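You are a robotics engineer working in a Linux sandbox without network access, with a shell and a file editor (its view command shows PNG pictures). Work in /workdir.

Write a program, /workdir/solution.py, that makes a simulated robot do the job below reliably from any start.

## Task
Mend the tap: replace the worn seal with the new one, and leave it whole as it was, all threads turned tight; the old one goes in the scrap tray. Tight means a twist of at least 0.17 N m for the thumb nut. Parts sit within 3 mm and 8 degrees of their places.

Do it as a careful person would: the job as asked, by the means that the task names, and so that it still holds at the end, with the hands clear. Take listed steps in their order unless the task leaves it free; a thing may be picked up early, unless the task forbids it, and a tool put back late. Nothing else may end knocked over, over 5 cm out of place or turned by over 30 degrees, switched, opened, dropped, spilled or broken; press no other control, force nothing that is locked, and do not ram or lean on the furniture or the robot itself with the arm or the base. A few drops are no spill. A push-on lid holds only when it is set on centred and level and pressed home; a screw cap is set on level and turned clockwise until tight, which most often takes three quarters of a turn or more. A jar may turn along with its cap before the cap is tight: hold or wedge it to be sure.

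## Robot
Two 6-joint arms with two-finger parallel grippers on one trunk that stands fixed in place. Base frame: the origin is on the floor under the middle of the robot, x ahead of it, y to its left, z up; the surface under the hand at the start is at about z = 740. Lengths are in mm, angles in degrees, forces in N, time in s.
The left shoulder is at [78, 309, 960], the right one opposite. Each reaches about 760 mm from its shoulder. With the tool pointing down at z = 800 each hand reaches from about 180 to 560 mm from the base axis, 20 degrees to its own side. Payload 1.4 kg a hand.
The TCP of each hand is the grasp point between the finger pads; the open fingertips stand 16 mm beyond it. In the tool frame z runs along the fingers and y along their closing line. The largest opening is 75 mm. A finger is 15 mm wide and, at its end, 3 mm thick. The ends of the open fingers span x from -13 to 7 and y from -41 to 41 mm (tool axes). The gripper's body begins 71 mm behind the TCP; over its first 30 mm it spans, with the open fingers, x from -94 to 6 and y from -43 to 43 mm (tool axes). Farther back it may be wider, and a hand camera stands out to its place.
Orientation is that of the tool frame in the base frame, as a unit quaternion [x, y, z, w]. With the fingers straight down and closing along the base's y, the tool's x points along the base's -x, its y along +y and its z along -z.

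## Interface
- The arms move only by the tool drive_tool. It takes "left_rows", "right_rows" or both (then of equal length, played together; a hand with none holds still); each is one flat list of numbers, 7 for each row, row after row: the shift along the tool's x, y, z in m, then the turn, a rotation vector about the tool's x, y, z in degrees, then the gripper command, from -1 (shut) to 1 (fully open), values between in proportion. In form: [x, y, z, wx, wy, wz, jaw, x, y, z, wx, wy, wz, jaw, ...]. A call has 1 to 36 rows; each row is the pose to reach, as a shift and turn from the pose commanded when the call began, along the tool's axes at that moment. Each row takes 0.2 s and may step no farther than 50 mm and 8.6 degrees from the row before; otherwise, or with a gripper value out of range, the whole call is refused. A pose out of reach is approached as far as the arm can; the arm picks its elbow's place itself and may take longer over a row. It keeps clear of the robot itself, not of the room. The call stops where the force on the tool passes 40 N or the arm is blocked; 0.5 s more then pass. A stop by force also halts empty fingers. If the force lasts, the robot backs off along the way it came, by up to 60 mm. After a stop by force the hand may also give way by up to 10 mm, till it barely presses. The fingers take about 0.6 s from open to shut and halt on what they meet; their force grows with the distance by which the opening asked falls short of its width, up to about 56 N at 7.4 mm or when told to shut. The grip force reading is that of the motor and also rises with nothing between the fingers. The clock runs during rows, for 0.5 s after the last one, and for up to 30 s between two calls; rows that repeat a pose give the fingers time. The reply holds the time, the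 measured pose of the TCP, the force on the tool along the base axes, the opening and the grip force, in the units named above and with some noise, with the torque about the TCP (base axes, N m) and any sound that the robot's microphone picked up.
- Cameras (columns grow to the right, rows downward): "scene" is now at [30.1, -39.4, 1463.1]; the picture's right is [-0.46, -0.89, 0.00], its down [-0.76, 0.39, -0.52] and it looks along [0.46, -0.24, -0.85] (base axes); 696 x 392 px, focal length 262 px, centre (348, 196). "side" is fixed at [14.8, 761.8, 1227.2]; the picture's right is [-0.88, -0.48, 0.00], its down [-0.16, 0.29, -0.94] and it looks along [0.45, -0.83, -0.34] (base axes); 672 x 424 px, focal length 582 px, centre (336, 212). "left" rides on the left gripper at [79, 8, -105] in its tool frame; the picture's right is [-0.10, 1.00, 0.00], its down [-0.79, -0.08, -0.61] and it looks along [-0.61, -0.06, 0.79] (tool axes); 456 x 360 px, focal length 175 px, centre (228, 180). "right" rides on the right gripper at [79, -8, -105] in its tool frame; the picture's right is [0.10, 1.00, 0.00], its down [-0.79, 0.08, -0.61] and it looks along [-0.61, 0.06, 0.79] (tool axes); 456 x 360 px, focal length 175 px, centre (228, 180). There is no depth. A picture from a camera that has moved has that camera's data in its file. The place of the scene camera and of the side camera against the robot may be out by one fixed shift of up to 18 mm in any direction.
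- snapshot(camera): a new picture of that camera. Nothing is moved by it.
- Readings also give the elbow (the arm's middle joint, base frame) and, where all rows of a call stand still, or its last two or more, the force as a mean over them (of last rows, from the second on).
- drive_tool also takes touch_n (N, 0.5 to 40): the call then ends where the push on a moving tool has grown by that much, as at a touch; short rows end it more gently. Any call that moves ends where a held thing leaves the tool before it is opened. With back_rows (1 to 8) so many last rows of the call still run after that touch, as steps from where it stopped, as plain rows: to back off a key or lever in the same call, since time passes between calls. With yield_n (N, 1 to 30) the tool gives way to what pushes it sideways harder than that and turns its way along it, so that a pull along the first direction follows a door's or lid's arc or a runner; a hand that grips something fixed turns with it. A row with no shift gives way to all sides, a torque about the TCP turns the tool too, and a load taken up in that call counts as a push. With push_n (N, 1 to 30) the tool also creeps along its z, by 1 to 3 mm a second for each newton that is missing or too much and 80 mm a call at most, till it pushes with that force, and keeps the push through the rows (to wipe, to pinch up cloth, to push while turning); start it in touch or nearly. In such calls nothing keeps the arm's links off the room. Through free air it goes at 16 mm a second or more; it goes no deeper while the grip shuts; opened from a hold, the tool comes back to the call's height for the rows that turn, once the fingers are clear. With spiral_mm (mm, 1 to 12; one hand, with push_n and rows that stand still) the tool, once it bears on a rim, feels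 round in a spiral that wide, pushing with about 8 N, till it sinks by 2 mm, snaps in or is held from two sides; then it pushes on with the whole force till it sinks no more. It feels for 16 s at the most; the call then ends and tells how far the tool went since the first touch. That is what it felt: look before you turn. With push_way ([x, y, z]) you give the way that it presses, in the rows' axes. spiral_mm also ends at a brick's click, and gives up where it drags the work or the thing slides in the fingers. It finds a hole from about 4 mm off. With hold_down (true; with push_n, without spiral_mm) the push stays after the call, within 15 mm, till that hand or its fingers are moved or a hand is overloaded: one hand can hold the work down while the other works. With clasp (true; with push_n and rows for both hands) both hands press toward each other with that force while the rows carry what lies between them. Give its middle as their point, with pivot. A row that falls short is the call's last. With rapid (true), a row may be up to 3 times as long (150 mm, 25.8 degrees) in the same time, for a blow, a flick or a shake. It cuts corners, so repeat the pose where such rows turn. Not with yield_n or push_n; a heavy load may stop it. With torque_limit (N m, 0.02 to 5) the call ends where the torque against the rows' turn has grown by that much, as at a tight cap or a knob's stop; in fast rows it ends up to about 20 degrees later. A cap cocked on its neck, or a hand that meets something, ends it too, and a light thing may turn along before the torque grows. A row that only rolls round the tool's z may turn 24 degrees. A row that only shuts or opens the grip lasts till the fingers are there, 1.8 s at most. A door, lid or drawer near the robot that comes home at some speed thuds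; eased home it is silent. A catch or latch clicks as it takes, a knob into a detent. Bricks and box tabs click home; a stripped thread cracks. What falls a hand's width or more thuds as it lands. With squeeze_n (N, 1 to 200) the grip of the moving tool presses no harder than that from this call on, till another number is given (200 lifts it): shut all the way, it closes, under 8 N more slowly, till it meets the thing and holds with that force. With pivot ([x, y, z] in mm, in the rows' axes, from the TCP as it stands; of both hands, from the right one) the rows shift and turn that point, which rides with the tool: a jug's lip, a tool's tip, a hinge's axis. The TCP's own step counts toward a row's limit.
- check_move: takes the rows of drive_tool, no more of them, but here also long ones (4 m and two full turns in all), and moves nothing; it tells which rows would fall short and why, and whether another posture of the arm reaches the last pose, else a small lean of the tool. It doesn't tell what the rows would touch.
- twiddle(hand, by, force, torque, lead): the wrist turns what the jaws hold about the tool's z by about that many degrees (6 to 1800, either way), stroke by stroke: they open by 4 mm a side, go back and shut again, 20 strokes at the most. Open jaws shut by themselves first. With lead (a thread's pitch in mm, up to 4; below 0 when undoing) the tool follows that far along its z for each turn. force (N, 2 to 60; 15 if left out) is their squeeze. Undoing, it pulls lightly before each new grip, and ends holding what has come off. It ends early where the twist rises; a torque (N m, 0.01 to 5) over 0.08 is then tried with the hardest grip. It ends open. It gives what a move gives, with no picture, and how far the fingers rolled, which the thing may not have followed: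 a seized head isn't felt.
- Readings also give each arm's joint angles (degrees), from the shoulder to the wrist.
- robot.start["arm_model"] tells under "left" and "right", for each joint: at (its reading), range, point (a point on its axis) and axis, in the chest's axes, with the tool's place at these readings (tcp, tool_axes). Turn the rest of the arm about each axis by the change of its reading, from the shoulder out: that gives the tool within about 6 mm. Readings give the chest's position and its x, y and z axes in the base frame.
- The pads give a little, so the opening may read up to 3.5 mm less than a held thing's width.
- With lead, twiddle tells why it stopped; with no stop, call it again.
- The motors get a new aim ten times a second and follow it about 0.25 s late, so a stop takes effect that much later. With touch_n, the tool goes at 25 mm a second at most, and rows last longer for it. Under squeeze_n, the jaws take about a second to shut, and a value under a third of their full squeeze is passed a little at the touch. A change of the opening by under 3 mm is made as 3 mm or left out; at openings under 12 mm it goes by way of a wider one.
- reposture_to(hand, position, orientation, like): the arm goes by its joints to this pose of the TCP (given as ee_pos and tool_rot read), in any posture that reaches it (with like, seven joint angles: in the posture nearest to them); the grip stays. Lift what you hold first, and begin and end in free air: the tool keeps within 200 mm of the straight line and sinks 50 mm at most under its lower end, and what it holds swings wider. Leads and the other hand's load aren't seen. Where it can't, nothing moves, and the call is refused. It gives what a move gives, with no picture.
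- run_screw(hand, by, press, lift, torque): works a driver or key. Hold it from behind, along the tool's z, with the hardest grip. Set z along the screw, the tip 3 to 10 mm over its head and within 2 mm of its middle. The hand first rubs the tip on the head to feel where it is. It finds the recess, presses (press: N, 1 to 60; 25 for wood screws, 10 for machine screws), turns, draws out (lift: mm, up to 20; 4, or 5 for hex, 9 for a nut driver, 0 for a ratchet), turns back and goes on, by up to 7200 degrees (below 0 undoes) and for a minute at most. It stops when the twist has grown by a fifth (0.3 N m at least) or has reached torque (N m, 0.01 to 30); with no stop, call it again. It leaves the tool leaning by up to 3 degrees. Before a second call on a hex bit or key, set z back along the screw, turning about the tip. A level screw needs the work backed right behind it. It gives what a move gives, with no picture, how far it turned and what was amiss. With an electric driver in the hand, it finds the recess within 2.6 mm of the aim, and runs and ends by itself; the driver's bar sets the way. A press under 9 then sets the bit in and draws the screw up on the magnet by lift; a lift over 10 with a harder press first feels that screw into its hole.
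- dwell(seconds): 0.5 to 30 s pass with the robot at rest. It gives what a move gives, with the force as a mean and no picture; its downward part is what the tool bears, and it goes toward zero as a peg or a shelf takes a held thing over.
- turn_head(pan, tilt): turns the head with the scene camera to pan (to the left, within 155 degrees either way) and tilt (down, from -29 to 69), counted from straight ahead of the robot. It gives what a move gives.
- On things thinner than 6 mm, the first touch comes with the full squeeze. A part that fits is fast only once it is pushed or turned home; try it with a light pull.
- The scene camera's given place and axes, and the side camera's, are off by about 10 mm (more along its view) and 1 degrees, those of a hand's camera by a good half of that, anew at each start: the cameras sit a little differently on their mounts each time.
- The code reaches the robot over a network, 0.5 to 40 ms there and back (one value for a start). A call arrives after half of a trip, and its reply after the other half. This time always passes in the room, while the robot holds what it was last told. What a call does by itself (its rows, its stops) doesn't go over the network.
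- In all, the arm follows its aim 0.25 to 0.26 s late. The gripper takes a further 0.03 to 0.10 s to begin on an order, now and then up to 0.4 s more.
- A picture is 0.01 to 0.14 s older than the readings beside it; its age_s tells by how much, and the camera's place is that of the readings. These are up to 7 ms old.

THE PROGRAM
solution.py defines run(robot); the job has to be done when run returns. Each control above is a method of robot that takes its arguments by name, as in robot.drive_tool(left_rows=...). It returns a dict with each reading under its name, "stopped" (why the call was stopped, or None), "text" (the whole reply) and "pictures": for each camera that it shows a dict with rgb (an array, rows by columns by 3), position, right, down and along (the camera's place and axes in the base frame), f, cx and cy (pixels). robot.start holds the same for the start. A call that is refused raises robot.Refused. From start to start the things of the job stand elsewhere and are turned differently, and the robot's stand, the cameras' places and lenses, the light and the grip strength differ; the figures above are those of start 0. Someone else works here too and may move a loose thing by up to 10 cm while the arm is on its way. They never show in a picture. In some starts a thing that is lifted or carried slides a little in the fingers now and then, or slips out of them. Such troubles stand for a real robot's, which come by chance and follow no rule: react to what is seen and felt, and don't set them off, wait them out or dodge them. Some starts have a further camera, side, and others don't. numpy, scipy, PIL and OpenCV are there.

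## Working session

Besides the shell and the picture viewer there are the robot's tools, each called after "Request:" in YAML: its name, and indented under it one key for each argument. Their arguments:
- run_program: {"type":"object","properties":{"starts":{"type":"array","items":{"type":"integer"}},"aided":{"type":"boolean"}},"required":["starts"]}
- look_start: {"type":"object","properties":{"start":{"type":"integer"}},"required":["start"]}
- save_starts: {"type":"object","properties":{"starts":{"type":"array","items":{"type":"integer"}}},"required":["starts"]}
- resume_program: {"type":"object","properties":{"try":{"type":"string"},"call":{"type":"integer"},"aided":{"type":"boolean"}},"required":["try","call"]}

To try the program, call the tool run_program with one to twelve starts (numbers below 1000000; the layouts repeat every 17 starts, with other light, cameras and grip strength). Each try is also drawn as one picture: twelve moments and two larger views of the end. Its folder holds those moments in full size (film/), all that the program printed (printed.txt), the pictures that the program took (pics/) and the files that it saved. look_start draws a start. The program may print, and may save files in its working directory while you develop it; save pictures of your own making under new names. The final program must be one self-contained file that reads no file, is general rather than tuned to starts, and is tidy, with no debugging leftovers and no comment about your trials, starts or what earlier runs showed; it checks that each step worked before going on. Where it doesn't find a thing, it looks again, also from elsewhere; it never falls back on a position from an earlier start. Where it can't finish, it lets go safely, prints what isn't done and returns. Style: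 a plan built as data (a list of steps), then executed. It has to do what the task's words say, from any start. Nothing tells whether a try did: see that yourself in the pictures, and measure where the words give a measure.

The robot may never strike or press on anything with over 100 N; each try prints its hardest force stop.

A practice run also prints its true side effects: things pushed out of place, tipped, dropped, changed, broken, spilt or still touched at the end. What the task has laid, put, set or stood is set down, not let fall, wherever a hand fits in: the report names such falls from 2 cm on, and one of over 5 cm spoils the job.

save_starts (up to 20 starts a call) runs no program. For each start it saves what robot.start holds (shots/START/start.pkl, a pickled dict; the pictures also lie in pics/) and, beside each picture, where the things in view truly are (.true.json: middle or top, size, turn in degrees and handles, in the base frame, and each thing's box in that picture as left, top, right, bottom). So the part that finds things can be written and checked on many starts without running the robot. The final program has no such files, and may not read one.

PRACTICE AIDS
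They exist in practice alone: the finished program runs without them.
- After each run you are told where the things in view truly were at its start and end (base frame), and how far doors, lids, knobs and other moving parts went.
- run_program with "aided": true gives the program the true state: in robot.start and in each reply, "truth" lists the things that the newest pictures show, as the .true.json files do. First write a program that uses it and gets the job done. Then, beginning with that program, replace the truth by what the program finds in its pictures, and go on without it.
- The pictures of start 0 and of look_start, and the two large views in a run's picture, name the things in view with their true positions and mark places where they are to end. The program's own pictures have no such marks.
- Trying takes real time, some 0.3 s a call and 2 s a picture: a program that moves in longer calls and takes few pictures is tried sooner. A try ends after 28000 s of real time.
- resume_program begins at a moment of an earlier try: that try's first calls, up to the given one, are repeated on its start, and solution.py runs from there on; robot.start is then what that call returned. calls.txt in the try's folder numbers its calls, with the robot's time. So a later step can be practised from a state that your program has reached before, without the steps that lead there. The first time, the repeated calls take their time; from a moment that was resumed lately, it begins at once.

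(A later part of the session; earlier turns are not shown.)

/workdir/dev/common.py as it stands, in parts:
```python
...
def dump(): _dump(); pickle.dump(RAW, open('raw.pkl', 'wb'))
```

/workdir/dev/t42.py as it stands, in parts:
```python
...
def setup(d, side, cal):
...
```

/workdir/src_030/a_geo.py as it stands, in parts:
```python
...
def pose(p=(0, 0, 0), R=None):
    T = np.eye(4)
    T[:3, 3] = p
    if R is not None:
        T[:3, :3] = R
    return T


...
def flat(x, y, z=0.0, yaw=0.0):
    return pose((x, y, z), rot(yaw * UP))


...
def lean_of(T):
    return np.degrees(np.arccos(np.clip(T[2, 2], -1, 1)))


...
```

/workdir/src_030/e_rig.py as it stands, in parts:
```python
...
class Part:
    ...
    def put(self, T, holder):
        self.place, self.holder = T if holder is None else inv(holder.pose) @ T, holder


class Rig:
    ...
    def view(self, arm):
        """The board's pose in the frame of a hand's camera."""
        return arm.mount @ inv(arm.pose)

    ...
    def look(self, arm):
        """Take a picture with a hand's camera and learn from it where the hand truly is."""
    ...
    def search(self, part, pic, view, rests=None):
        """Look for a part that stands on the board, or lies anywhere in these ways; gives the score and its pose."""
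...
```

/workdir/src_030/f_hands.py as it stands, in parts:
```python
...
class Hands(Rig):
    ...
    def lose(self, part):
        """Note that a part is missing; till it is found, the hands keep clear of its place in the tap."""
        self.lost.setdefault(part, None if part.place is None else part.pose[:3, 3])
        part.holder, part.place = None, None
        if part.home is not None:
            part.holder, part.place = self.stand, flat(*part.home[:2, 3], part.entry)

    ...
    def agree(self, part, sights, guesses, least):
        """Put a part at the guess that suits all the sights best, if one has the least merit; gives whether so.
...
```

```bash
cd /workdir && cat src/b_shapes.py && cat dev/t53.py dev/pm.py && cat runs/030_start144/printed.txt runs/030_start151/printed.txt
```

```text
# ---------------------------------------------------------------- shapes

def oblong(hx, hy, r=0.0, at=(0, 0), n=5):
    corners = np.array([(1, 1), (-1, 1), (-1, -1), (1, -1)], float)
    if r == 0:
        return corners * (hx, hy) + at
    arcs = np.radians(90 * np.arange(4)[:, None] + np.linspace(0, 90, n))
    rounded = (corners * (hx - r, hy - r))[:, None] + r * np.stack([np.cos(arcs), np.sin(arcs)], -1)
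    return rounded.reshape(-1, 2) + at


def disc(r, at=(0, 0), n=32):
    a = np.arange(n) * 2 * np.pi / n
    return np.c_[np.cos(a), np.sin(a)] * r * (0.5 + 0.5 / np.cos(np.pi / n)) + at


class Solid:
    """A convex prism or frustum. cue tells how its outline looks in a picture, crease how its inner edges do.

    A hollow one only has an outline: it hides nothing and stands in no hand's way.
    """

    def __init__(self, outline, z0, z1, cue=None, crease=None, top=None, T=None, step=3.0, foot=True, rim=True,
                 hollow=False):
        self.cue, self.crease, self.hollow = cue, crease, hollow
        n = len(outline)
        lo = np.c_[outline, np.full(n, z0)]
        hi = np.c_[outline if top is None else top, np.full(n, z1)]
        after = np.roll(np.arange(n), -1)
        sides = np.cross(lo[after] - lo, hi - lo)
        normals = np.vstack([sides / norm(sides)[:, None], UP, -UP])
        anchors = np.vstack([lo, hi[0], lo[0]])
        edges = [(hi[i], hi[after[i]], i, n) for i in range(n) if rim]
        edges += [(lo[i], lo[after[i]], i, n + 1) for i in range(n) if foot]
        edges += [(lo[i], hi[i], (i - 1) % n, i) for i in range(n) if z1 - z0 > 3]
        points, tangents, faces = [], [], []
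        for a, b, face, other in edges:
            k = max(1, round(norm(b - a) / step))
            points.append(a + (b - a) * ((np.arange(k) + 0.5) / k)[:, None])
            tangents += [(b - a) / norm(b - a)] * k
            faces += [(face, other)] * k
        T = np.eye(4) if T is None else T
        self.points, self.corners = apply(T, np.vstack(points)), apply(T, np.vstack([lo, hi]))
        self.tangents, self.normals = np.array(tangents) @ T[:3, :3].T, normals @ T[:3, :3].T
        self.faces = np.array(faces)
        self.offsets = (self.normals * apply(T, anchors)).sum(1)
        self.sharp = (self.normals[self.faces[:, 0]] * self.normals[self.faces[:, 1]]).sum(1) < 0.6
        self.middle = self.corners.mean(0)
        self.radius = norm(self.corners - self.middle).max()

    def hides(self, eye, P, margin=-0.3):
        """Which of the points P lie behind this solid, grown by margin, as seen from eye."""
        hidden = np.zeros(len(P), bool)
        rays = P - eye
        near = norm(np.cross(rays, self.middle - eye)) < (self.radius + 3 + margin) * norm(rays)
        slope = rays[near] @ self.normals.T
        with np.errstate(divide='ignore', invalid='ignore'):
            t = (self.offsets + margin - self.normals @ eye) / slope
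        enter, leave = np.where(slope < 0, t, -np.inf).max(1), np.where(slope > 0, t, np.inf).min(1)
        hidden[near] = (enter < leave) & (enter < 1) & (leave > 0)
        return hidden

    def distance(self, P):
        return (P @ self.normals.T - self.offsets).max(1)


def spot(r, z, cue, at=(0, 0)):
    """A round mark or opening in a top face."""
    return Solid(disc(r, at, 24), z - 0.1, z + 0.01, cue, foot=False)


STUDS = [(0, 46.0), (0, -46.0)]
STUD_TOP = 104.0
BOARD_THICKNESS = 12.0
SIDEWAYS = pose(R=rot((0, -90, 0)))

BOARD = [Solid(oblong(130, 350), -BOARD_THICKNESS, 0, 'green', step=10)]
BEYOND = Solid(oblong(50, 600, at=(260, 0)), 0, 300, step=300)  # what stands behind the board is left alone
STAND = [
    Solid(oblong(55.2, 75.2, 3.5, n=3), 2.8, 16, 'on green'),
    Solid(oblong(5, 40.4, at=(-43.1, 0)), 17.9, 18, 'light', 'light', foot=False),
    Solid(disc(16), 16, 36),
    Solid(oblong(23.2, 56.2, 8), 36, 46.1, 'any', 'any'),
    Solid(disc(21.5), 46, 48),
    *(Solid(disc(2.8, at, 12), 48, STUD_TOP, 'any', foot=False) for at in STUDS),
]
TRAY_FLOOR = 4.0
TRAY = [
    Solid(oblong(45.3, 55.4, 12.5), 2.8, 28, 'red', hollow=True),
    Solid(oblong(43, 53, 12), 3, TRAY_FLOOR, step=20),
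    *(Solid(oblong(1, 47, at=(x, 0)), 3, 27.5, step=20) for x in (43.6, -43.6)),
    *(Solid(oblong(37, 1, at=(0, y)), 3, 27.5, step=20) for y in (53.7, -53.7)),
]
NUT = [
    Solid(disc(7, n=16), 0, 5, 'any', rim=False),
    Solid(disc(12.2), 5, 16, 'any', rim=False),
    spot(12.1, 16, 'brass'),
    *(Solid(disc(3, n=24), z - 0.05, z + 0.05, 'dark') for z in (0, 16)),
]
NUT_TOP = np.array([np.c_[disc(r, n=24), np.full(24, 16.0)] for r in range(5, 11)])
FLANGE = [
    Solid(oblong(23.2, 56.2, 8), 0.7, 9.7, 'any', 'any'),
    Solid(disc(14), 9, 14, 'any', foot=False),
    Solid(disc(9), 14, 58, 'any', foot=False),
    *(spot(3.1, 9.7, 'dark', at) for at in STUDS),
]
BODY = [
    Solid(disc(23.5), 0, 34.4, 'any', 'any', foot=False),
    spot(7.1, 34.4, 'dark'),
    Solid(disc(7, (18.5, 0), 12), 20, 28.5, T=SIDEWAYS),
    Solid(disc(5.5, (18.5, 0), 6), 28.5, 34.5, T=SIDEWAYS),
    Solid(oblong(1, 19, at=(-29.5, -11)), 11.5, 25.9, 'any'),
    Solid(oblong(2.8, 29.1, at=(-29.5, -58.4)), 10.8, 26.8, 'red'),
    *(Solid(oblong(9, 16.5, 4, at=(0, y), n=3), 9.6, 25.7, 'any', 'any') for y in (39.7, -39.7)),
    *(Solid(disc(7, at, 20), 0, 34.3, 'any', 'any', foot=False) for at in STUDS),
    *(spot(3.6, 34.3, 'dark', at) for at in STUDS),
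]
SEAL = [Solid(disc(18.1), 0, 11.6, 'any', 'any'), spot(9.5, 11.6, 'any')]

# The hand's frame has the tool's axes and lies at the middle of the pads' ends, a little past the TCP.
PADS = pose((-4, 0, 9))
# Sections of a finger in the tool's frame: z, back x, front x, thickness.
FINGER = [(16, -7.5, 2.9, 2.5), (8, -15.3, 3.0, 4.2), (-2, -22.8, 3.2, 5.7), (-14, -30.1, 3.3, 8.5),
          (-30, -38.8, 3.5, 15.3), (-50, -70.0, 3.8, 23.4), (-66, -90.0, 4.0, 30.0)]
FINGERTIP = 17.5  # how far past the TCP a finger touches
CAMERA = (83, 0, -114)  # about where a hand's camera is, in the hand's frame


def fingers(opening):
    solids = []
    for side in (1, -1):
        cuts = [oblong((front - back) / 2, t / 2, at=((front + back) / 2, side * (opening + t) / 2))
                for _, back, front, t in FINGER]
        for i in range(len(FINGER) - 1):
            solids.append(Solid(cuts[i + 1], FINGER[i + 1][0], FINGER[i][0], 'dark' if i < 4 else None, top=cuts[i],
                                T=inv(PADS), step=1.5, foot=False, rim=i == 0))
    return solids + [Solid(oblong(52, 62, at=(-44, 0)), -130, -58, T=inv(PADS), step=15)]


@functools.lru_cache(maxsize=20)
def hand_cloud(opening):
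    """Points all over the fingers, the gripper, its camera and the wrist, in the hand's frame.

    The hollow back of a finger counts as filled in.
    """
    points = []
    for up in np.linspace(0, 1, 22):
        xs = np.linspace(-9 - 85 * up, 3.5, int(14 * up) + 4)
        points += [(x, side * (opening / 2 + share * (2.5 + up * growth)), FINGERTIP - 77.5 * up)
                   for x, growth in zip(xs, np.linspace(16, 26, len(xs))) for share in (0, 0.5, 1) for side in (1, -1)]
    points += itertools.product(range(-96, 9, 8), range(-64, 65, 8), [-68])
    points += itertools.product(range(55, 112, 8), range(-32, 33, 8), range(-135, -86, 12))
    points += [(x, y, z) for x, y in disc(45, (-44, 0), 16) for z in range(-260, -70, 15)]
    return apply(inv(PADS), points)


class Relief:
    """The height of the board and of what stands on it, with each thing grown sideways by a margin."""

    def __init__(self, parts, margin, ground=0.0):
        self.height = np.full((400, 600), ground - BOARD_THICKNESS, np.float32)
        blocks = [BOARD[0].corners + ground * UP, BEYOND.corners]
        blocks += [apply(part.pose, solid.corners) for part in parts for solid in part.solids if not solid.hollow]
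        for corners in sorted(blocks, key=lambda c: c[:, 2].max()):
            if corners[:, 2].max() >= ground - BOARD_THICKNESS:
                hull = cv2.convexHull(self.cells(corners)[:, ::-1].copy())
                cv2.fillConvexPoly(self.height, hull, corners[:, 2].max())
        self.height = cv2.dilate(self.height, cv2.getStructuringElement(cv2.MORPH_ELLIPSE, (margin + 1,) * 2))

    def cells(self, P):
        size = np.array(self.height.shape)
        return np.clip(np.rint(P[:, :2] / 2 + size // 2), 0, size - 1).astype(np.int32)

    def under(self, P):
        return self.height[tuple(self.cells(P).T)]

    def room(self, P):
        return (P[:, 2] - self.under(P)).min()


from t15 import *
from collections import Counter
log = [e for e in getlog('28_139') if e['n'] == 451][-1]; m = rig_of(log, 139); p = m.parts['flange']
p.put(p.kind.lying(np.array([90., 166, 0]), rot(119 * UP) @ rot((0, 106, 0))), None)
sights = [(topic(x), x['view']) for x in getlog('28_139') if 440 <= x['n'] <= 451 and x['side'] != 'scene']
p.put(m.search(p, *sights[-1], [(0, 106, 0)])[1], None)
print(p.pose.round(2), {k: v.pose[:3, 3].round() for k, v in m.parts.items()}, m.board[:3, 3])
T, kind = p.pose, p.kind; tight, cloud = Relief(m.others(p), 2), hand_cloud(kind.gape)
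yaws = np.degrees(np.arctan2(T[1, 2], T[0, 2])) + np.arange(0, 360, 22.5)
for arm in m.arms:
  for yaw in yaws:
    out = []
    for first in np.linspace(-38, 38, 7):
        hold = kind.hold(yaw, first, T)
        skew, near = abs(hold[2, 1]), min(solid.distance(apply(hold, cloud)).min() for solid in p.solids)
        hand = T @ hold
        out.append(f"{first:.0f}: n{near:.0f} r{tight.room(apply(hand, cloud)):.0f} b{arm.bend(hand):.0f}/{arm.bend(raised(hand, 74)):.0f}")
    if not 0.46 < skew < 0.98: print(arm.side, round(wrapped(yaw)), 'rel', round(wrapped(yaw - arm.heading(T))), f'skew {skew:.2f}', ' | '.join(out))
# pm.py run_dir cols scale x0,y0,x1,y1 names... : montage of the program's own pictures
import sys, glob, cv2, numpy as np
d, cols, s, box = sys.argv[1], int(sys.argv[2]), float(sys.argv[3]), list(map(int, sys.argv[4].split(',')))
ims = []
for n in sys.argv[5:]:
    im = cv2.imread(glob.glob(f'/workdir/runs/{d}/pics/{n}_*.png')[0])[box[1]:box[3], box[0]:box[2]]
    im = np.ascontiguousarray(cv2.resize(im, None, fx=s, fy=s, interpolation=cv2.INTER_CUBIC)[::-1, ::-1]); cv2.putText(im, n, (4, 16), 0, 0.6, (0, 255, 255), 2); ims.append(im)
while len(ims) % cols: ims.append(ims[0] * 0)
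cv2.imwrite('/workdir/pics/m.png', np.vstack([np.hstack(ims[i:i + cols]) for i in range(0, len(ims), cols)]))
take off the flange: the left hand was stopped: stopped in row 9 (left hand): the held thing left the tool; the commanded pose is now the measured one
take off the flange: there is no way to put the flange aside
take off the flange: there is no way to put the flange aside
take off the flange: the flange is nowhere to be seen
take off the flange: the flange is nowhere to be seen
take off the flange: the flange is nowhere to be seen
Not done: take off the flange, take off the body, scrap the worn seal, retrieve the left nut, retrieve the right nut, mount the new seal, mount the body, mount the flange, screw the left nut, screw the right nut, stand clear
take off the flange: the left hand was stopped: stopped in row 7 (left hand): the held thing left the tool; the commanded pose is now the measured one
take off the flange: there is no way to put the flange aside
take off the flange: there is no way to put the flange aside
take off the flange: there is no way to put the flange aside
take off the flange: there is no way to put the flange aside
take off the flange: there is no way to put the flange aside
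Not done: take off the flange, take off the body, scrap the worn seal, retrieve the left nut, retrieve the right nut, mount the new seal, mount the body, mount the flange, screw the left nut, screw the right nut, stand clear
```

```bash
cd /workdir && cat dev/t42.py | head -70; ls runs/030_start144/pics | sed -n '200,520p' | grep png | tr '\n' ' '; echo; ls runs/030_start151/pics | grep png | tail -40 | tr '\n' ' '; ls runs/030_start144 runs/030_start144/film
```

```text
# vision replay of an unaided run from its saved pictures
from load import *
import json
def data(d, n):
    f = glob.glob(f'/workdir/runs/{d}/pics/{n:03d}_*.png')[0]; j = json.load(open(f[:-4] + '.json')); j['rgb'] = np.array(Image.open(f).convert('RGB')); return j, f[:-4].split('_')[-1]
class R:
    def __init__(s, start): s.start = start
    def snapshot(s, camera): return {'pictures': {camera: s.next}}
def setup(d, side, cal):
    k = d.split('start')[1]; m = Mender(R(pickle.load(open(f'/workdir/shots/{k}/start.pkl', 'rb'))))
    tr = {t['name']: t for f in glob.glob(f'/workdir/shots/{k}/pics/*.true.json') for t in (lambda j: j['things'] if isinstance(j, dict) else j)(json.load(open(f)))}
    c = np.array(tr['green parts board']['centre']); m.state[12:16] = c[0], c[1], 752, 0; m.tray.place = flat(0, -265)
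    m.parts['new seal'].put(flat(*(np.array(tr['new seal']['centre']) - c)[:2]), None)
    for a in m.arms: a.q = a.joints(inv(m.board) @ m.resting(a))
    arm = getattr(m, side)
    def at(n, opening=None):
        m.robot.next = data(d, n)[0]; q0 = arm.q.copy()
        arm.read(arm.inverse(Picture(m.robot.next).read @ arm.mount_read, arm.q)[0]); arm.travel += np.abs(arm.q - q0)
        if opening: arm.opening = opening
    for n in cal:
        at(n); m.calibrate(arm, Picture(m.robot.next)); at(n + 1); m.look(arm)
    return m, arm, at
def loud(m):
    f = m.locate
    def g(part, pic, view, guess, spread):
        T, s = f(part, pic, view, guess, spread); print('     ', part.name, T[:3, 3].round(1), 'moved', gap(T, guess).round(1), 'score', round(s, 2), 'pic', round(pic.score, 2)); g.last = pic, view, T; return T, s
    m.locate = g
if __name__ == '__main__':
    m, arm, at = setup('026_start126', 'left', [17, 21]); loud(m)
    for n in 26, 29, 33: at(n, 34); m.look(arm)
    P = m.parts
    for name, T in ('left nut', flat(-89, 178)), ('right nut', flat(-90, -178)), ('flange', flat(73, -148)), ('body', flat(0, 165, 0, 0)), ('worn seal', flat(0, -265, 4)): P[name].put(T, None)
    s = P['new seal']
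    for n in 341, 343, 346: print(n); at(n, 52); m.observe(s, arm, 4)
    at(355, 35.5); m.look(arm); s.put(s.pose, arm); s.place[1, 3] -= apply(s.place, s.kind.point)[1]; print(355); m.inspect(s, 0)
    for n in 358, 361, 365, 369, 379, 381, 383: print(n); at(n); m.inspect(s); print('  ->', s.pose[:3, 3], 'in hand', s.place[:3, 3], 'hand', arm.pose[:3, 3], m.state[16:])
    s.put(flat(0, 0, 46.7), m.stand); at(387, 52); print(387); m.observe(s, arm, 1); print(s.pose[:3, 3], m.seated(s))
    pic, view, T = m.locate.last
    for d in 2, 4, 6, 9: m.locate(s, pic, view, flat(0, 0, 47), np.diag(np.square([d, d, 1.5, 1, 1, 0.01])))
    m.locate(s, pic, view, flat(6, -6, 49), np.diag(np.square([2, 2, 1, 2, 2, 0.01])))
    print(sweep(pic, s.solids, view, flat(0, 0, 46), 1, m.things(view, s))[0], [(a, b[:3, 3]) for a, b in [sweep(pic, s.solids, view, flat(0, 0, 48), 20, m.things(view, s))]])
430_right.png 434_left.png 437_left.png 440_left.png 444_right.png 449_left.png 452_left.png 454_left.png 458_right.png 463_left.png 467_scene.png 469_left.png 472_left.png 475_left.png 478_left.png 481_left.png 484_left.png 488_left.png 491_left.png 494_left.png 496_left.png 499_left.png 502_left.png 506_right.png 508_right.png 512_left.png 515_left.png 518_left.png 522_right.png 526_left.png 530_left.png 533_left.png 537_right.png 
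100_left.png 126_left.png 129_left.png 132_left.png 138_left.png 143_right.png 146_right.png 150_right.png 169_right.png 187_right.png 208_right.png 226_right.png 229_right.png 231_right.png 237_right.png 242_left.png 244_left.png 246_left.png 257_left.png 261_left.png 266_left.png 268_left.png 271_left.png 275_left.png 279_left.png 281_left.png 284_left.png 287_left.png 291_left.png 293_left.png 296_left.png 299_left.png 303_left.png 305_left.png 308_left.png 311_left.png 315_left.png 317_left.png 320_left.png 323_left.png runs/030_start144:
calls.txt
film
film.png
pics
printed.txt
solution.py

runs/030_start144/film:
00_0s.png
01_47s.png
02_95s.png
03_156s.png
04_243s.png
05_382s.png
06_541s.png
07_809s.png
08_974s.png
09_1211s.png
10_1439s.png
11_1765s.png
```

```bash
cd /workdir && sed -n 1,75p src/e_rig.py; ls runs/030_start144/pics | grep png | awk -F_ '$1>=220 && $1<=330' | tr '\n' ' '; python3 dev/pm.py 030_start151 3 1.2 0,0,456,360 257 261 266 268 271 275 && cp pics/m.png pics/m151.png; sed -n 244,262p runs/030_start151/calls.txt | cut -c1-200
```

```text
# ---------------------------------------------------------------- what is known

UPRIGHT = (0, 0, 0)


@dataclass
class Kind:
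    """How a sort of thing looks and how it is taken."""
    solids: list
    size: float  # its footprint in square mm
    turns: int  # after how many degrees it looks the same again; 0 if it is round
    tint: str = None  # the colour by which a small thing is picked out
    plain: np.ndarray = None  # rings of points on its top, where that is even and its underside is not
    rests: tuple = (UPRIGHT,)  # the turns after which it can come to lie
    ledges: tuple = ()  # the heights at which it can come to lie on the stand, and how far off the middle
    topple: float = 40  # from how far off such a rest it falls into it
    point: tuple = (0, 0, 0)  # the point of it that comes between the pads
    spare: float = 0  # how much farther up its axis it can be taken as well
    pad: tuple = (0, 0, 0)  # the point of the hand that comes there
    floor: float = 2  # how far the fingertips stay above its underside
    sides: tuple = None  # the only headings from which it can be taken
    width: float = 0
    gape: float = 0
    squeeze: float = 200
    weight: float = 0
    play: float = 0.6  # how far off its middle it may sit in the tap
    sink: float = 2.5  # how far past its entry it goes without a push
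    push: tuple = (3, 9)  # the least and the greatest force with which it is pressed home
    pull: float = 10  # the greatest force with which it is drawn out
    loose: tuple = None  # how well its pose in the tap is known, if that helps to tell where a hand is
    parking: tuple = (-80, 130)  # where it is best put aside, on the left half of the board

    def __post_init__(self):
        self.points = np.vstack([solid.points for solid in self.solids])
        self.height = self.points[:, 2].max()

    def span(self, T):
        """How low and how high it reaches at a pose."""
        heights = apply(T, self.points)[:, 2]
        return heights.min(), heights.max()

    def lying(self, site, R):
        """Its pose when it lies over a point of its support, turned by R."""
        x, y, _ = R @ self.points.mean(0)
        return pose(site - np.array([x, y, self.span(pose(R=R))[0] - self.span(np.eye(4))[0]]), R)

    def hold(self, yaw, tilt, T=np.eye(4), up=0):
        """The hand's pose in the thing's frame, when it takes the thing at T with its fingers closing level."""
        hand = hand_pose(apply(T, self.point + up * UP), yaw, tilt) @ inv(pose(self.pad))
        lowest = apply(hand @ inv(PADS), [(x, 0, FINGERTIP) for x in FINGER[0][1:3]])[:, 2].min()
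        return inv(T) @ raised(hand, max(0, self.span(T)[0] + self.floor - lowest))

    def girth(self, hold):
        """How wide it is between the fingers in a hold, and the point of it that is midway between them."""
        if abs(hold[2, 1]) > 0.9:
            return self.height, self.height / 2 * UP
        return self.width, (*self.point[:2], hold[2, 3])


SEAL_KIND = dict(rests=(UPRIGHT, (0, 90, 0)), point=(0, 0, 5), pad=(1.7, 0, 7), floor=5.2, width=36, gape=52,
                 squeeze=45, play=0, sink=-1, push=(18, 24), pull=22)
KINDS = {
    'stand': Kind(STAND, 16500, 180),
    'tray': Kind(TRAY, 9000, 180),
    'nut': Kind(NUT, 450, 0, 'brass', NUT_TOP, rests=(UPRIGHT, (0, 39, 0), (0, 90, 0), (0, 180, 0)), topple=19,
                point=(0, 0, 11), floor=2.5, width=24, gape=42, squeeze=45, weight=0.4,
                loose=(0.15, 0.15, 0.8, 0.3, 0.3, 0.01), parking=(-90, 175)),
    'flange': Kind(FLANGE, 5000, 180, rests=(UPRIGHT, (0, 106, 0)), point=(0, 0, 38), spare=11, width=18,
                   gape=42, weight=3.0, loose=(0.5, 0.5, 0.15, 0.1, 0.1, 0.6), parking=(75, 140),
                   ledges=((84, 30), (94, 20), (STUD_TOP, 20))),
    'body': Kind(BODY, 3200, 360, point=(-5.5, 0, 18), sides=(90, -90), width=58, gape=WIDEST, weight=3.6,
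                 parking=(0, 145), ledges=((53, 15), (66, 20), (82, 20), (STUD_TOP - 5, 20))),
    'new seal': Kind(SEAL, 750, 0, 'white', ledges=((48, 25), (18, 60)), **SEAL_KIND),
    'worn seal': Kind(SEAL, 750, 0, 'brass', **SEAL_KIND),
}
222_right.png 227_left.png 229_left.png 231_left.png 237_left.png 241_left.png 246_left.png 249_scene.png 251_left.png 253_left.png 255_left.png 259_left.png 262_left.png 266_left.png 268_left.png 271_left.png 274_left.png 278_left.png 282_scene.png 284_left.png 286_left.png 289_left.png 292_left.png 296_left.png 298_left.png 301_left.png 304_left.png 307_left.png 311_left.png 313_left.png 316_left.png 319_left.png 323_left.png 327_scene.png 329_left.png 244 565.3 s drive_tool
245 567.9 s drive_tool
246 567.9 s snapshot
247 573.2 s drive_tool
248 573.2 s snapshot
249 574.9 s drive_tool
250 580.1 s drive_tool
251 580.1 s snapshot
252 581.8 s drive_tool
253 585.3 s drive_tool
254 585.4 s snapshot
255 609.1 s drive_tool
256 611.5 s drive_tool
257 611.5 s snapshot
258 617.0 s drive_tool
259 617.0 s snapshot
260 618.5 s drive_tool
261 623.6 s drive_tool
262 623.7 s snapshot
```

View /workdir/pics/m151.png

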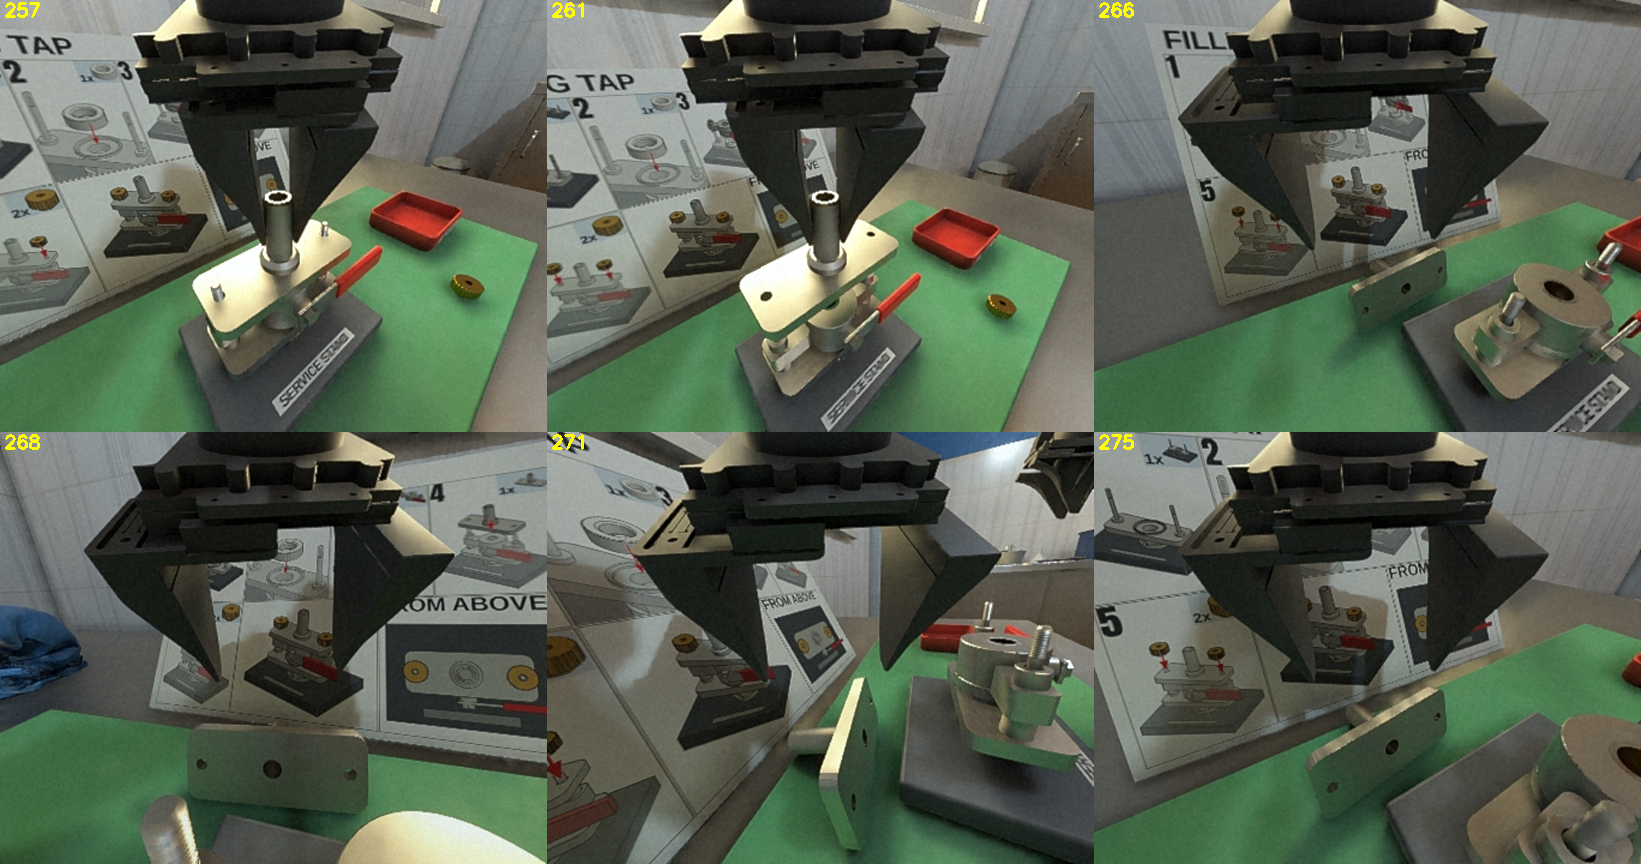

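```bash
cd /workdir && python3 dev/pm.py 030_start144 3 1.2 0,0,456,360 241 246 251 253 255 259 && cp pics/m.png pics/m144.png; sed -n 236,250p runs/030_start144/calls.txt | cut -c1-200
```

```text
236 618.1 s turn_head
237 618.1 s snapshot
238 626.8 s drive_tool
239 626.8 s snapshot
240 634.3 s drive_tool
241 634.3 s snapshot
242 637.0 s drive_tool
243 642.3 s drive_tool
244 642.3 s snapshot
245 645.0 s drive_tool
246 648.5 s drive_tool
247 648.5 s snapshot
248 680.6 s drive_tool
249 685.7 s drive_tool
250 685.7 s snapshot
```

View /workdir/pics/m144.png

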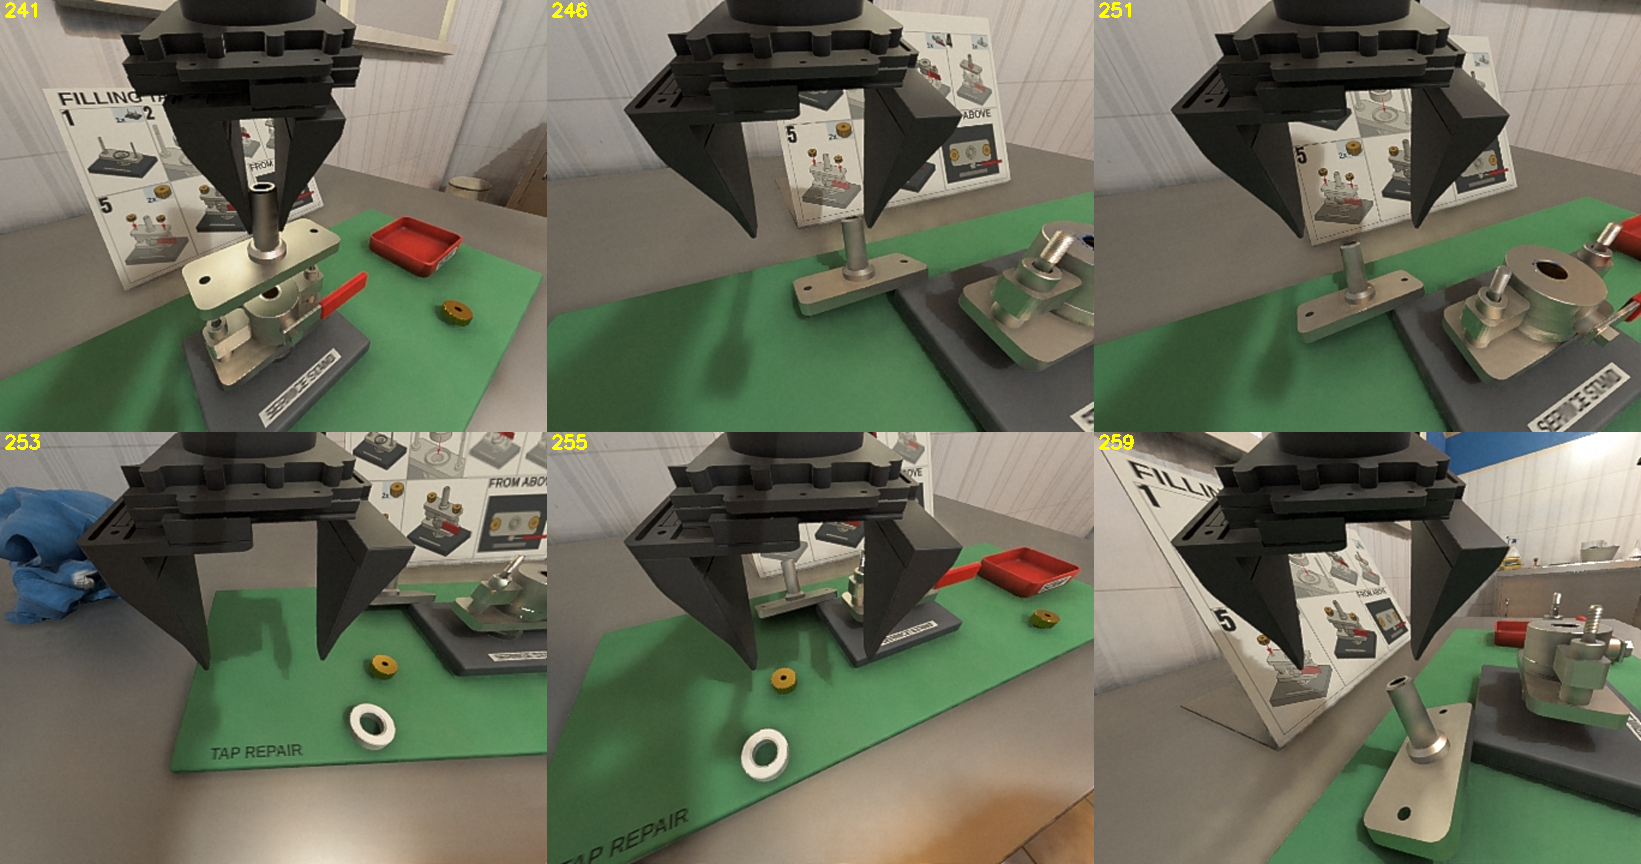

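View /workdir/runs/030_start144/film.png

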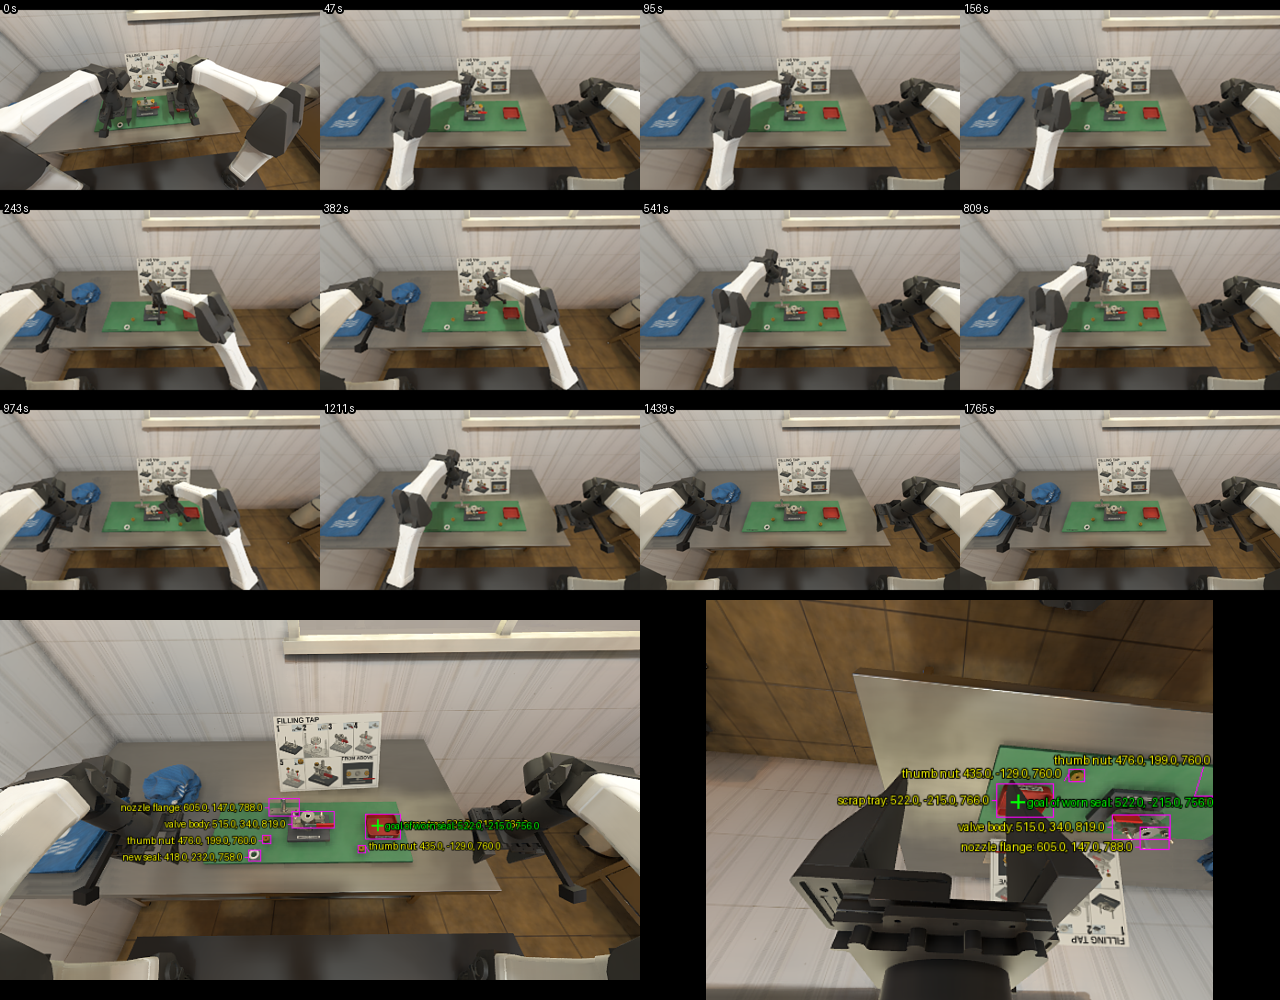

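```bash
cd /workdir && sed -n 75,135p src/e_rig.py; grep -n "def bend" -A14 src/d_arm.py; grep -n "def heading" -B8 -A6 src/d_arm.py; grep -n "BENT\|STRAIGHT" src/d_arm.py | head; grep -n "def hand_pose" -A6 src/*.py; cat dev/load.py; ls runs/030_start144/pics | grep png | head -12 | tr '\n' ' ';  ls runs/030_start151/pics | grep png | head -12 | tr '\n' ' '
```

```text
}
LOOSE_BOARD = (1.5, 1.5, 0.3, 0.05, 0.05, 0.05)
LOOSE_STAND = (0.1, 0.1, 0.1, 0.03, 0.03, 0.03)
FIRST_DOUBTS = np.r_[np.tile([1.0, 2, 3, 3, 2, 2], 2), 12, 12, 10, 2, 2, 1.5, 1]


class Part:
    """A loose thing. Its place is its pose in the frame of its holder: a hand, a part or (None) the board.

    home is its pose in the whole tap, entry the height at which it meets the studs or its seat.
    """

    def __init__(self, name, kind, place, holder=None, home=None, entry=None):
        self.name, self.kind, self.solids = name, KINDS[kind], KINDS[kind].solids
        self.place, self.holder, self.home, self.entry = place, holder, home, entry
        self.stray = False  # whether it lies where it was found after a search

    @property
    def pose(self):
        return self.place if self.holder is None else self.holder.pose @ self.place

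    @property
    def tipped(self):
        return lean_of(self.pose) > 25

    @property
    def top(self):
        return self.kind.span(self.pose)[1]

    @property
    def gripped(self):
        return isinstance(self.holder, Arm) and self.holder.opening > 6

    def put(self, T, holder):
        self.place, self.holder = T if holder is None else inv(holder.pose) @ T, holder


class Rig:
    """The arms, the parts, and a Kalman filter over the joints' reading errors, the board and the stand."""

    BOARD_AT, STAND_AT = slice(12, 16), slice(16, 19)

    def __init__(self, robot):
        self.robot = robot
        self.state = np.zeros(19)
        self.spread = np.diag(np.square(FIRST_DOUBTS))
        self.arms = self.left, self.right = Arm(self, 'left', 0), Arm(self, 'right', 1)
        self.stand = Part('stand', 'stand', np.eye(4))
        self.tray = Part('tray', 'tray', None)
        parts = [self.stand, self.tray, Part('new seal', 'new seal', None, None, flat(0, 0, 46), 48.5)]
        parts += [Part(name, kind, home, self.stand, home, entry) for name, kind, home, entry in [
            ('worn seal', 'worn seal', flat(0, 0, 46), 48.5), ('body', 'body', flat(0, 0, 50), STUD_TOP),
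            ('flange', 'flange', flat(0, 0, 84), STUD_TOP), ('left nut', 'nut', flat(*STUDS[0], 93), STUD_TOP),
            ('right nut', 'nut', flat(*STUDS[1], 93), STUD_TOP)]]
        self.parts = {part.name: part for part in parts}

    def believe(self, state):
        self.state = state
        x, y, yaw = state[self.STAND_AT]
        self.stand.place = flat(x, y, 0, yaw)

116:    def bend(self, *poses):
117-        """How far the elbow stays bent at all these poses; 0 if one is out of reach."""
118-        return min(0 if q is None else q[2] for q in map(self.joints, poses))
119-
120-    def offset(self, T):
121-        return T[:2, 3] - apply(inv(self.rig.board), self.pivots[0])[:2]
122-
123-    def heading(self, T):
124-        """The direction from the arm's base to a pose."""
125-        return np.degrees(np.arctan2(*self.offset(T)[::-1]))
126-
127-    # ---- moves
128-
129-    def burden(self, q, way):
130-        """For each joint, what its sag, its friction and its give are multiplied by."""
115-
116-    def bend(self, *poses):
117-        """How far the elbow stays bent at all these poses; 0 if one is out of reach."""
118-        return min(0 if q is None else q[2] for q in map(self.joints, poses))
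119-
120-    def offset(self, T):
121-        return T[:2, 3] - apply(inv(self.rig.board), self.pivots[0])[:2]
122-
123:    def heading(self, T):
124-        """The direction from the arm's base to a pose."""
125-        return np.degrees(np.arctan2(*self.offset(T)[::-1]))
126-
127-    # ---- moves
128-
129-    def burden(self, q, way):
11:STRAIGHT, BENT = 38.0, 58.0  # the elbow is never straighter than the first, and steadier from the second on
199:            q = self.swung(q, 10) if above is None or above[2] < STRAIGHT else above
src/a_geo.py:100:def hand_pose(point, yaw, tilt):
src/a_geo.py-101-    """The fingers down at a point, closing level, reaching out by tilt toward the heading yaw."""
src/a_geo.py-102-    return pose(point, rot(yaw * UP) @ rot((0, 180 - tilt, 0)))
src/a_geo.py-103-
src/a_geo.py-104-
src/a_geo.py-105-def wrapped(angle):
src/a_geo.py-106-    return (angle + 180) % 360 - 180
import glob, pickle, sys, os
exec(''.join(open(f).read() for f in sorted(glob.glob('/workdir/src/[a-z]_*.py'))))
from PIL import Image
np.set_printoptions(suppress=True, linewidth=200, precision=2)
def getlog(n):
    n, _, k = str(n).partition('_')
    return pickle.load(open(glob.glob(f'/workdir/runs/{int(n):03d}_' + (f'start{k}' if k else '*') + '/log.pkl')[0], 'rb'))
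def topic(e):
    p = Picture(dict(rgb=e['rgb'], f=e['focal'], cx=e['centre'][0] + .5, cy=e['centre'][1] + .5, position=e['read'][:3, 3], right=e['read'][:3, 0], down=e['read'][:3, 1], along=e['read'][:3, 2]))
    return p
def draw(pic, es, scale=3, crop=None, label='', flip=True, gain=1.0):
    im = cv2.resize(np.clip(pic.rgb * gain, 0, 255).astype(np.uint8), None, fx=scale, fy=scale, interpolation=cv2.INTER_CUBIC)
    for e, col in zip(es, [(255, 0, 255), (0, 255, 255), (255, 255, 0), (255, 128, 0), (0, 0, 255)] * 3):
        for u in e['uv']:
            x, y = np.rint((u + .5) * scale - .5).astype(int); k = 2 if scale > 2 else 1; im[max(y, 0):y + k, max(x, 0):x + k] = col
    if crop: im = im[crop[1] * scale:crop[3] * scale, crop[0] * scale:crop[2] * scale]
    im = np.ascontiguousarray(im[::-1, ::-1] if flip else im)
    cv2.putText(im, label, (4, 14), cv2.FONT_HERSHEY_SIMPLEX, 0.5, (255, 255, 0), 1)
    return im
def grid(ims, cols, out='/workdir/pics/m.png'):
    ims = list(ims)
    while len(ims) % cols: ims.append(np.zeros_like(ims[0]))
    Image.fromarray(np.vstack([np.hstack(ims[i:i + cols]) for i in range(0, len(ims), cols)])).save(out)
def solids_of(k): return KINDS['nut' if 'nut' in k else k].solids
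def overlay(e):
    pic = topic(e); v = e['view']
    G = [(BOARD, v)] + [(solids_of(k), v @ T) for k, T in e['parts'].items() if T is not None] + [(fingers(o), v @ T) for T, o in e['hands'].values()]
    return [outline(pic, g[0], g[1], [h for h in G if h is not g]) for g in G]
000_left.png 000_right.png 000_scene.png 000_side.png 004_scene.png 007_right.png 008_right.png 010_right.png 011_right.png 017_left.png 018_left.png 021_left.png 000_left.png 000_right.png 000_scene.png 000_side.png 004_scene.png 007_right.png 008_right.png 010_right.png 011_right.png 017_left.png 018_left.png 021_left.png 
```

```bash
cd /workdir/dev && export OMP_NUM_THREADS=1 && cat > t60.py <<'EOF'
from t42 import *
import sys, time
def state(k):
    d = f'030_start{k}'
    names = sorted(int(os.path.basename(f)[:3]) for f in glob.glob(f'/workdir/runs/{d}/pics/*_left.png'))
    pairs = [n for n in names if n + 1 in names and 0 < n < 40]
    m, arm, at = setup(d, 'left', pairs)
    for n in [n for n in names if pairs[-1] + 1 < n < 45][:3]: at(n, 34); m.look(arm)
    P = m.parts
    P['left nut'].put(flat(-46, 149) if k == 144 else flat(-89, 178), None); P['right nut'].put(flat(-87, -179), None)
    f = P['flange']; m.lose(f)
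    sights = []
    for n in {144: (251, 259, 246), 151: (266, 268, 271, 275)}[k]:
        at(n, 75); pic = m.look(arm); sights.append((pic, m.view(arm)))
    finds = [m.search(f, *s, [r]) for s in sights for r in f.kind.rests]
    print([round(s, 2) for s, _ in finds])
    print(m.agree(f, sights, [T for s, T in finds if s > 0.35], 0.5), f.pose.round(2), lean_of(f.pose), f.tipped)
    pickle.dump((m.state, {n: (p.place, p.holder is m.stand) for n, p in P.items()}), open(f'/tmp/st{k}.pkl', 'wb'))
    return m
if __name__ == '__main__':
    t = time.time(); state(int(sys.argv[1])); print(time.time() - t)
EOF
sed -i 's/^import json/import json, os/' t42.py; (timeout 200 python3 t60.py 144 > /tmp/o144 2>&1 &  timeout 200 python3 t60.py 151 > /tmp/o151 2>&1; wait); cat /tmp/o144 /tmp/o151
```

```text
[np.float64(0.4), np.float64(0.47), np.float64(0.37), np.float64(0.33), np.float64(0.46), np.float64(0.51)]
False [[  1.    -0.     0.     0.51]
 [  0.     1.     0.    -1.14]
 [  0.     0.     1.   104.  ]
 [  0.     0.     0.     1.  ]] 0.0 False
28.236791133880615
[np.float64(0.45), np.float64(0.9), np.float64(0.42), np.float64(0.91), np.float64(0.43), np.float64(0.88), np.float64(0.42), np.float64(0.86)]
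True [[-0.27 -0.12  0.95 78.26]
 [-0.03  0.99  0.12 53.44]
 [-0.96  0.   -0.28 25.67]
 [ 0.    0.    0.    1.  ]] 106.0 True
20.919923067092896
```

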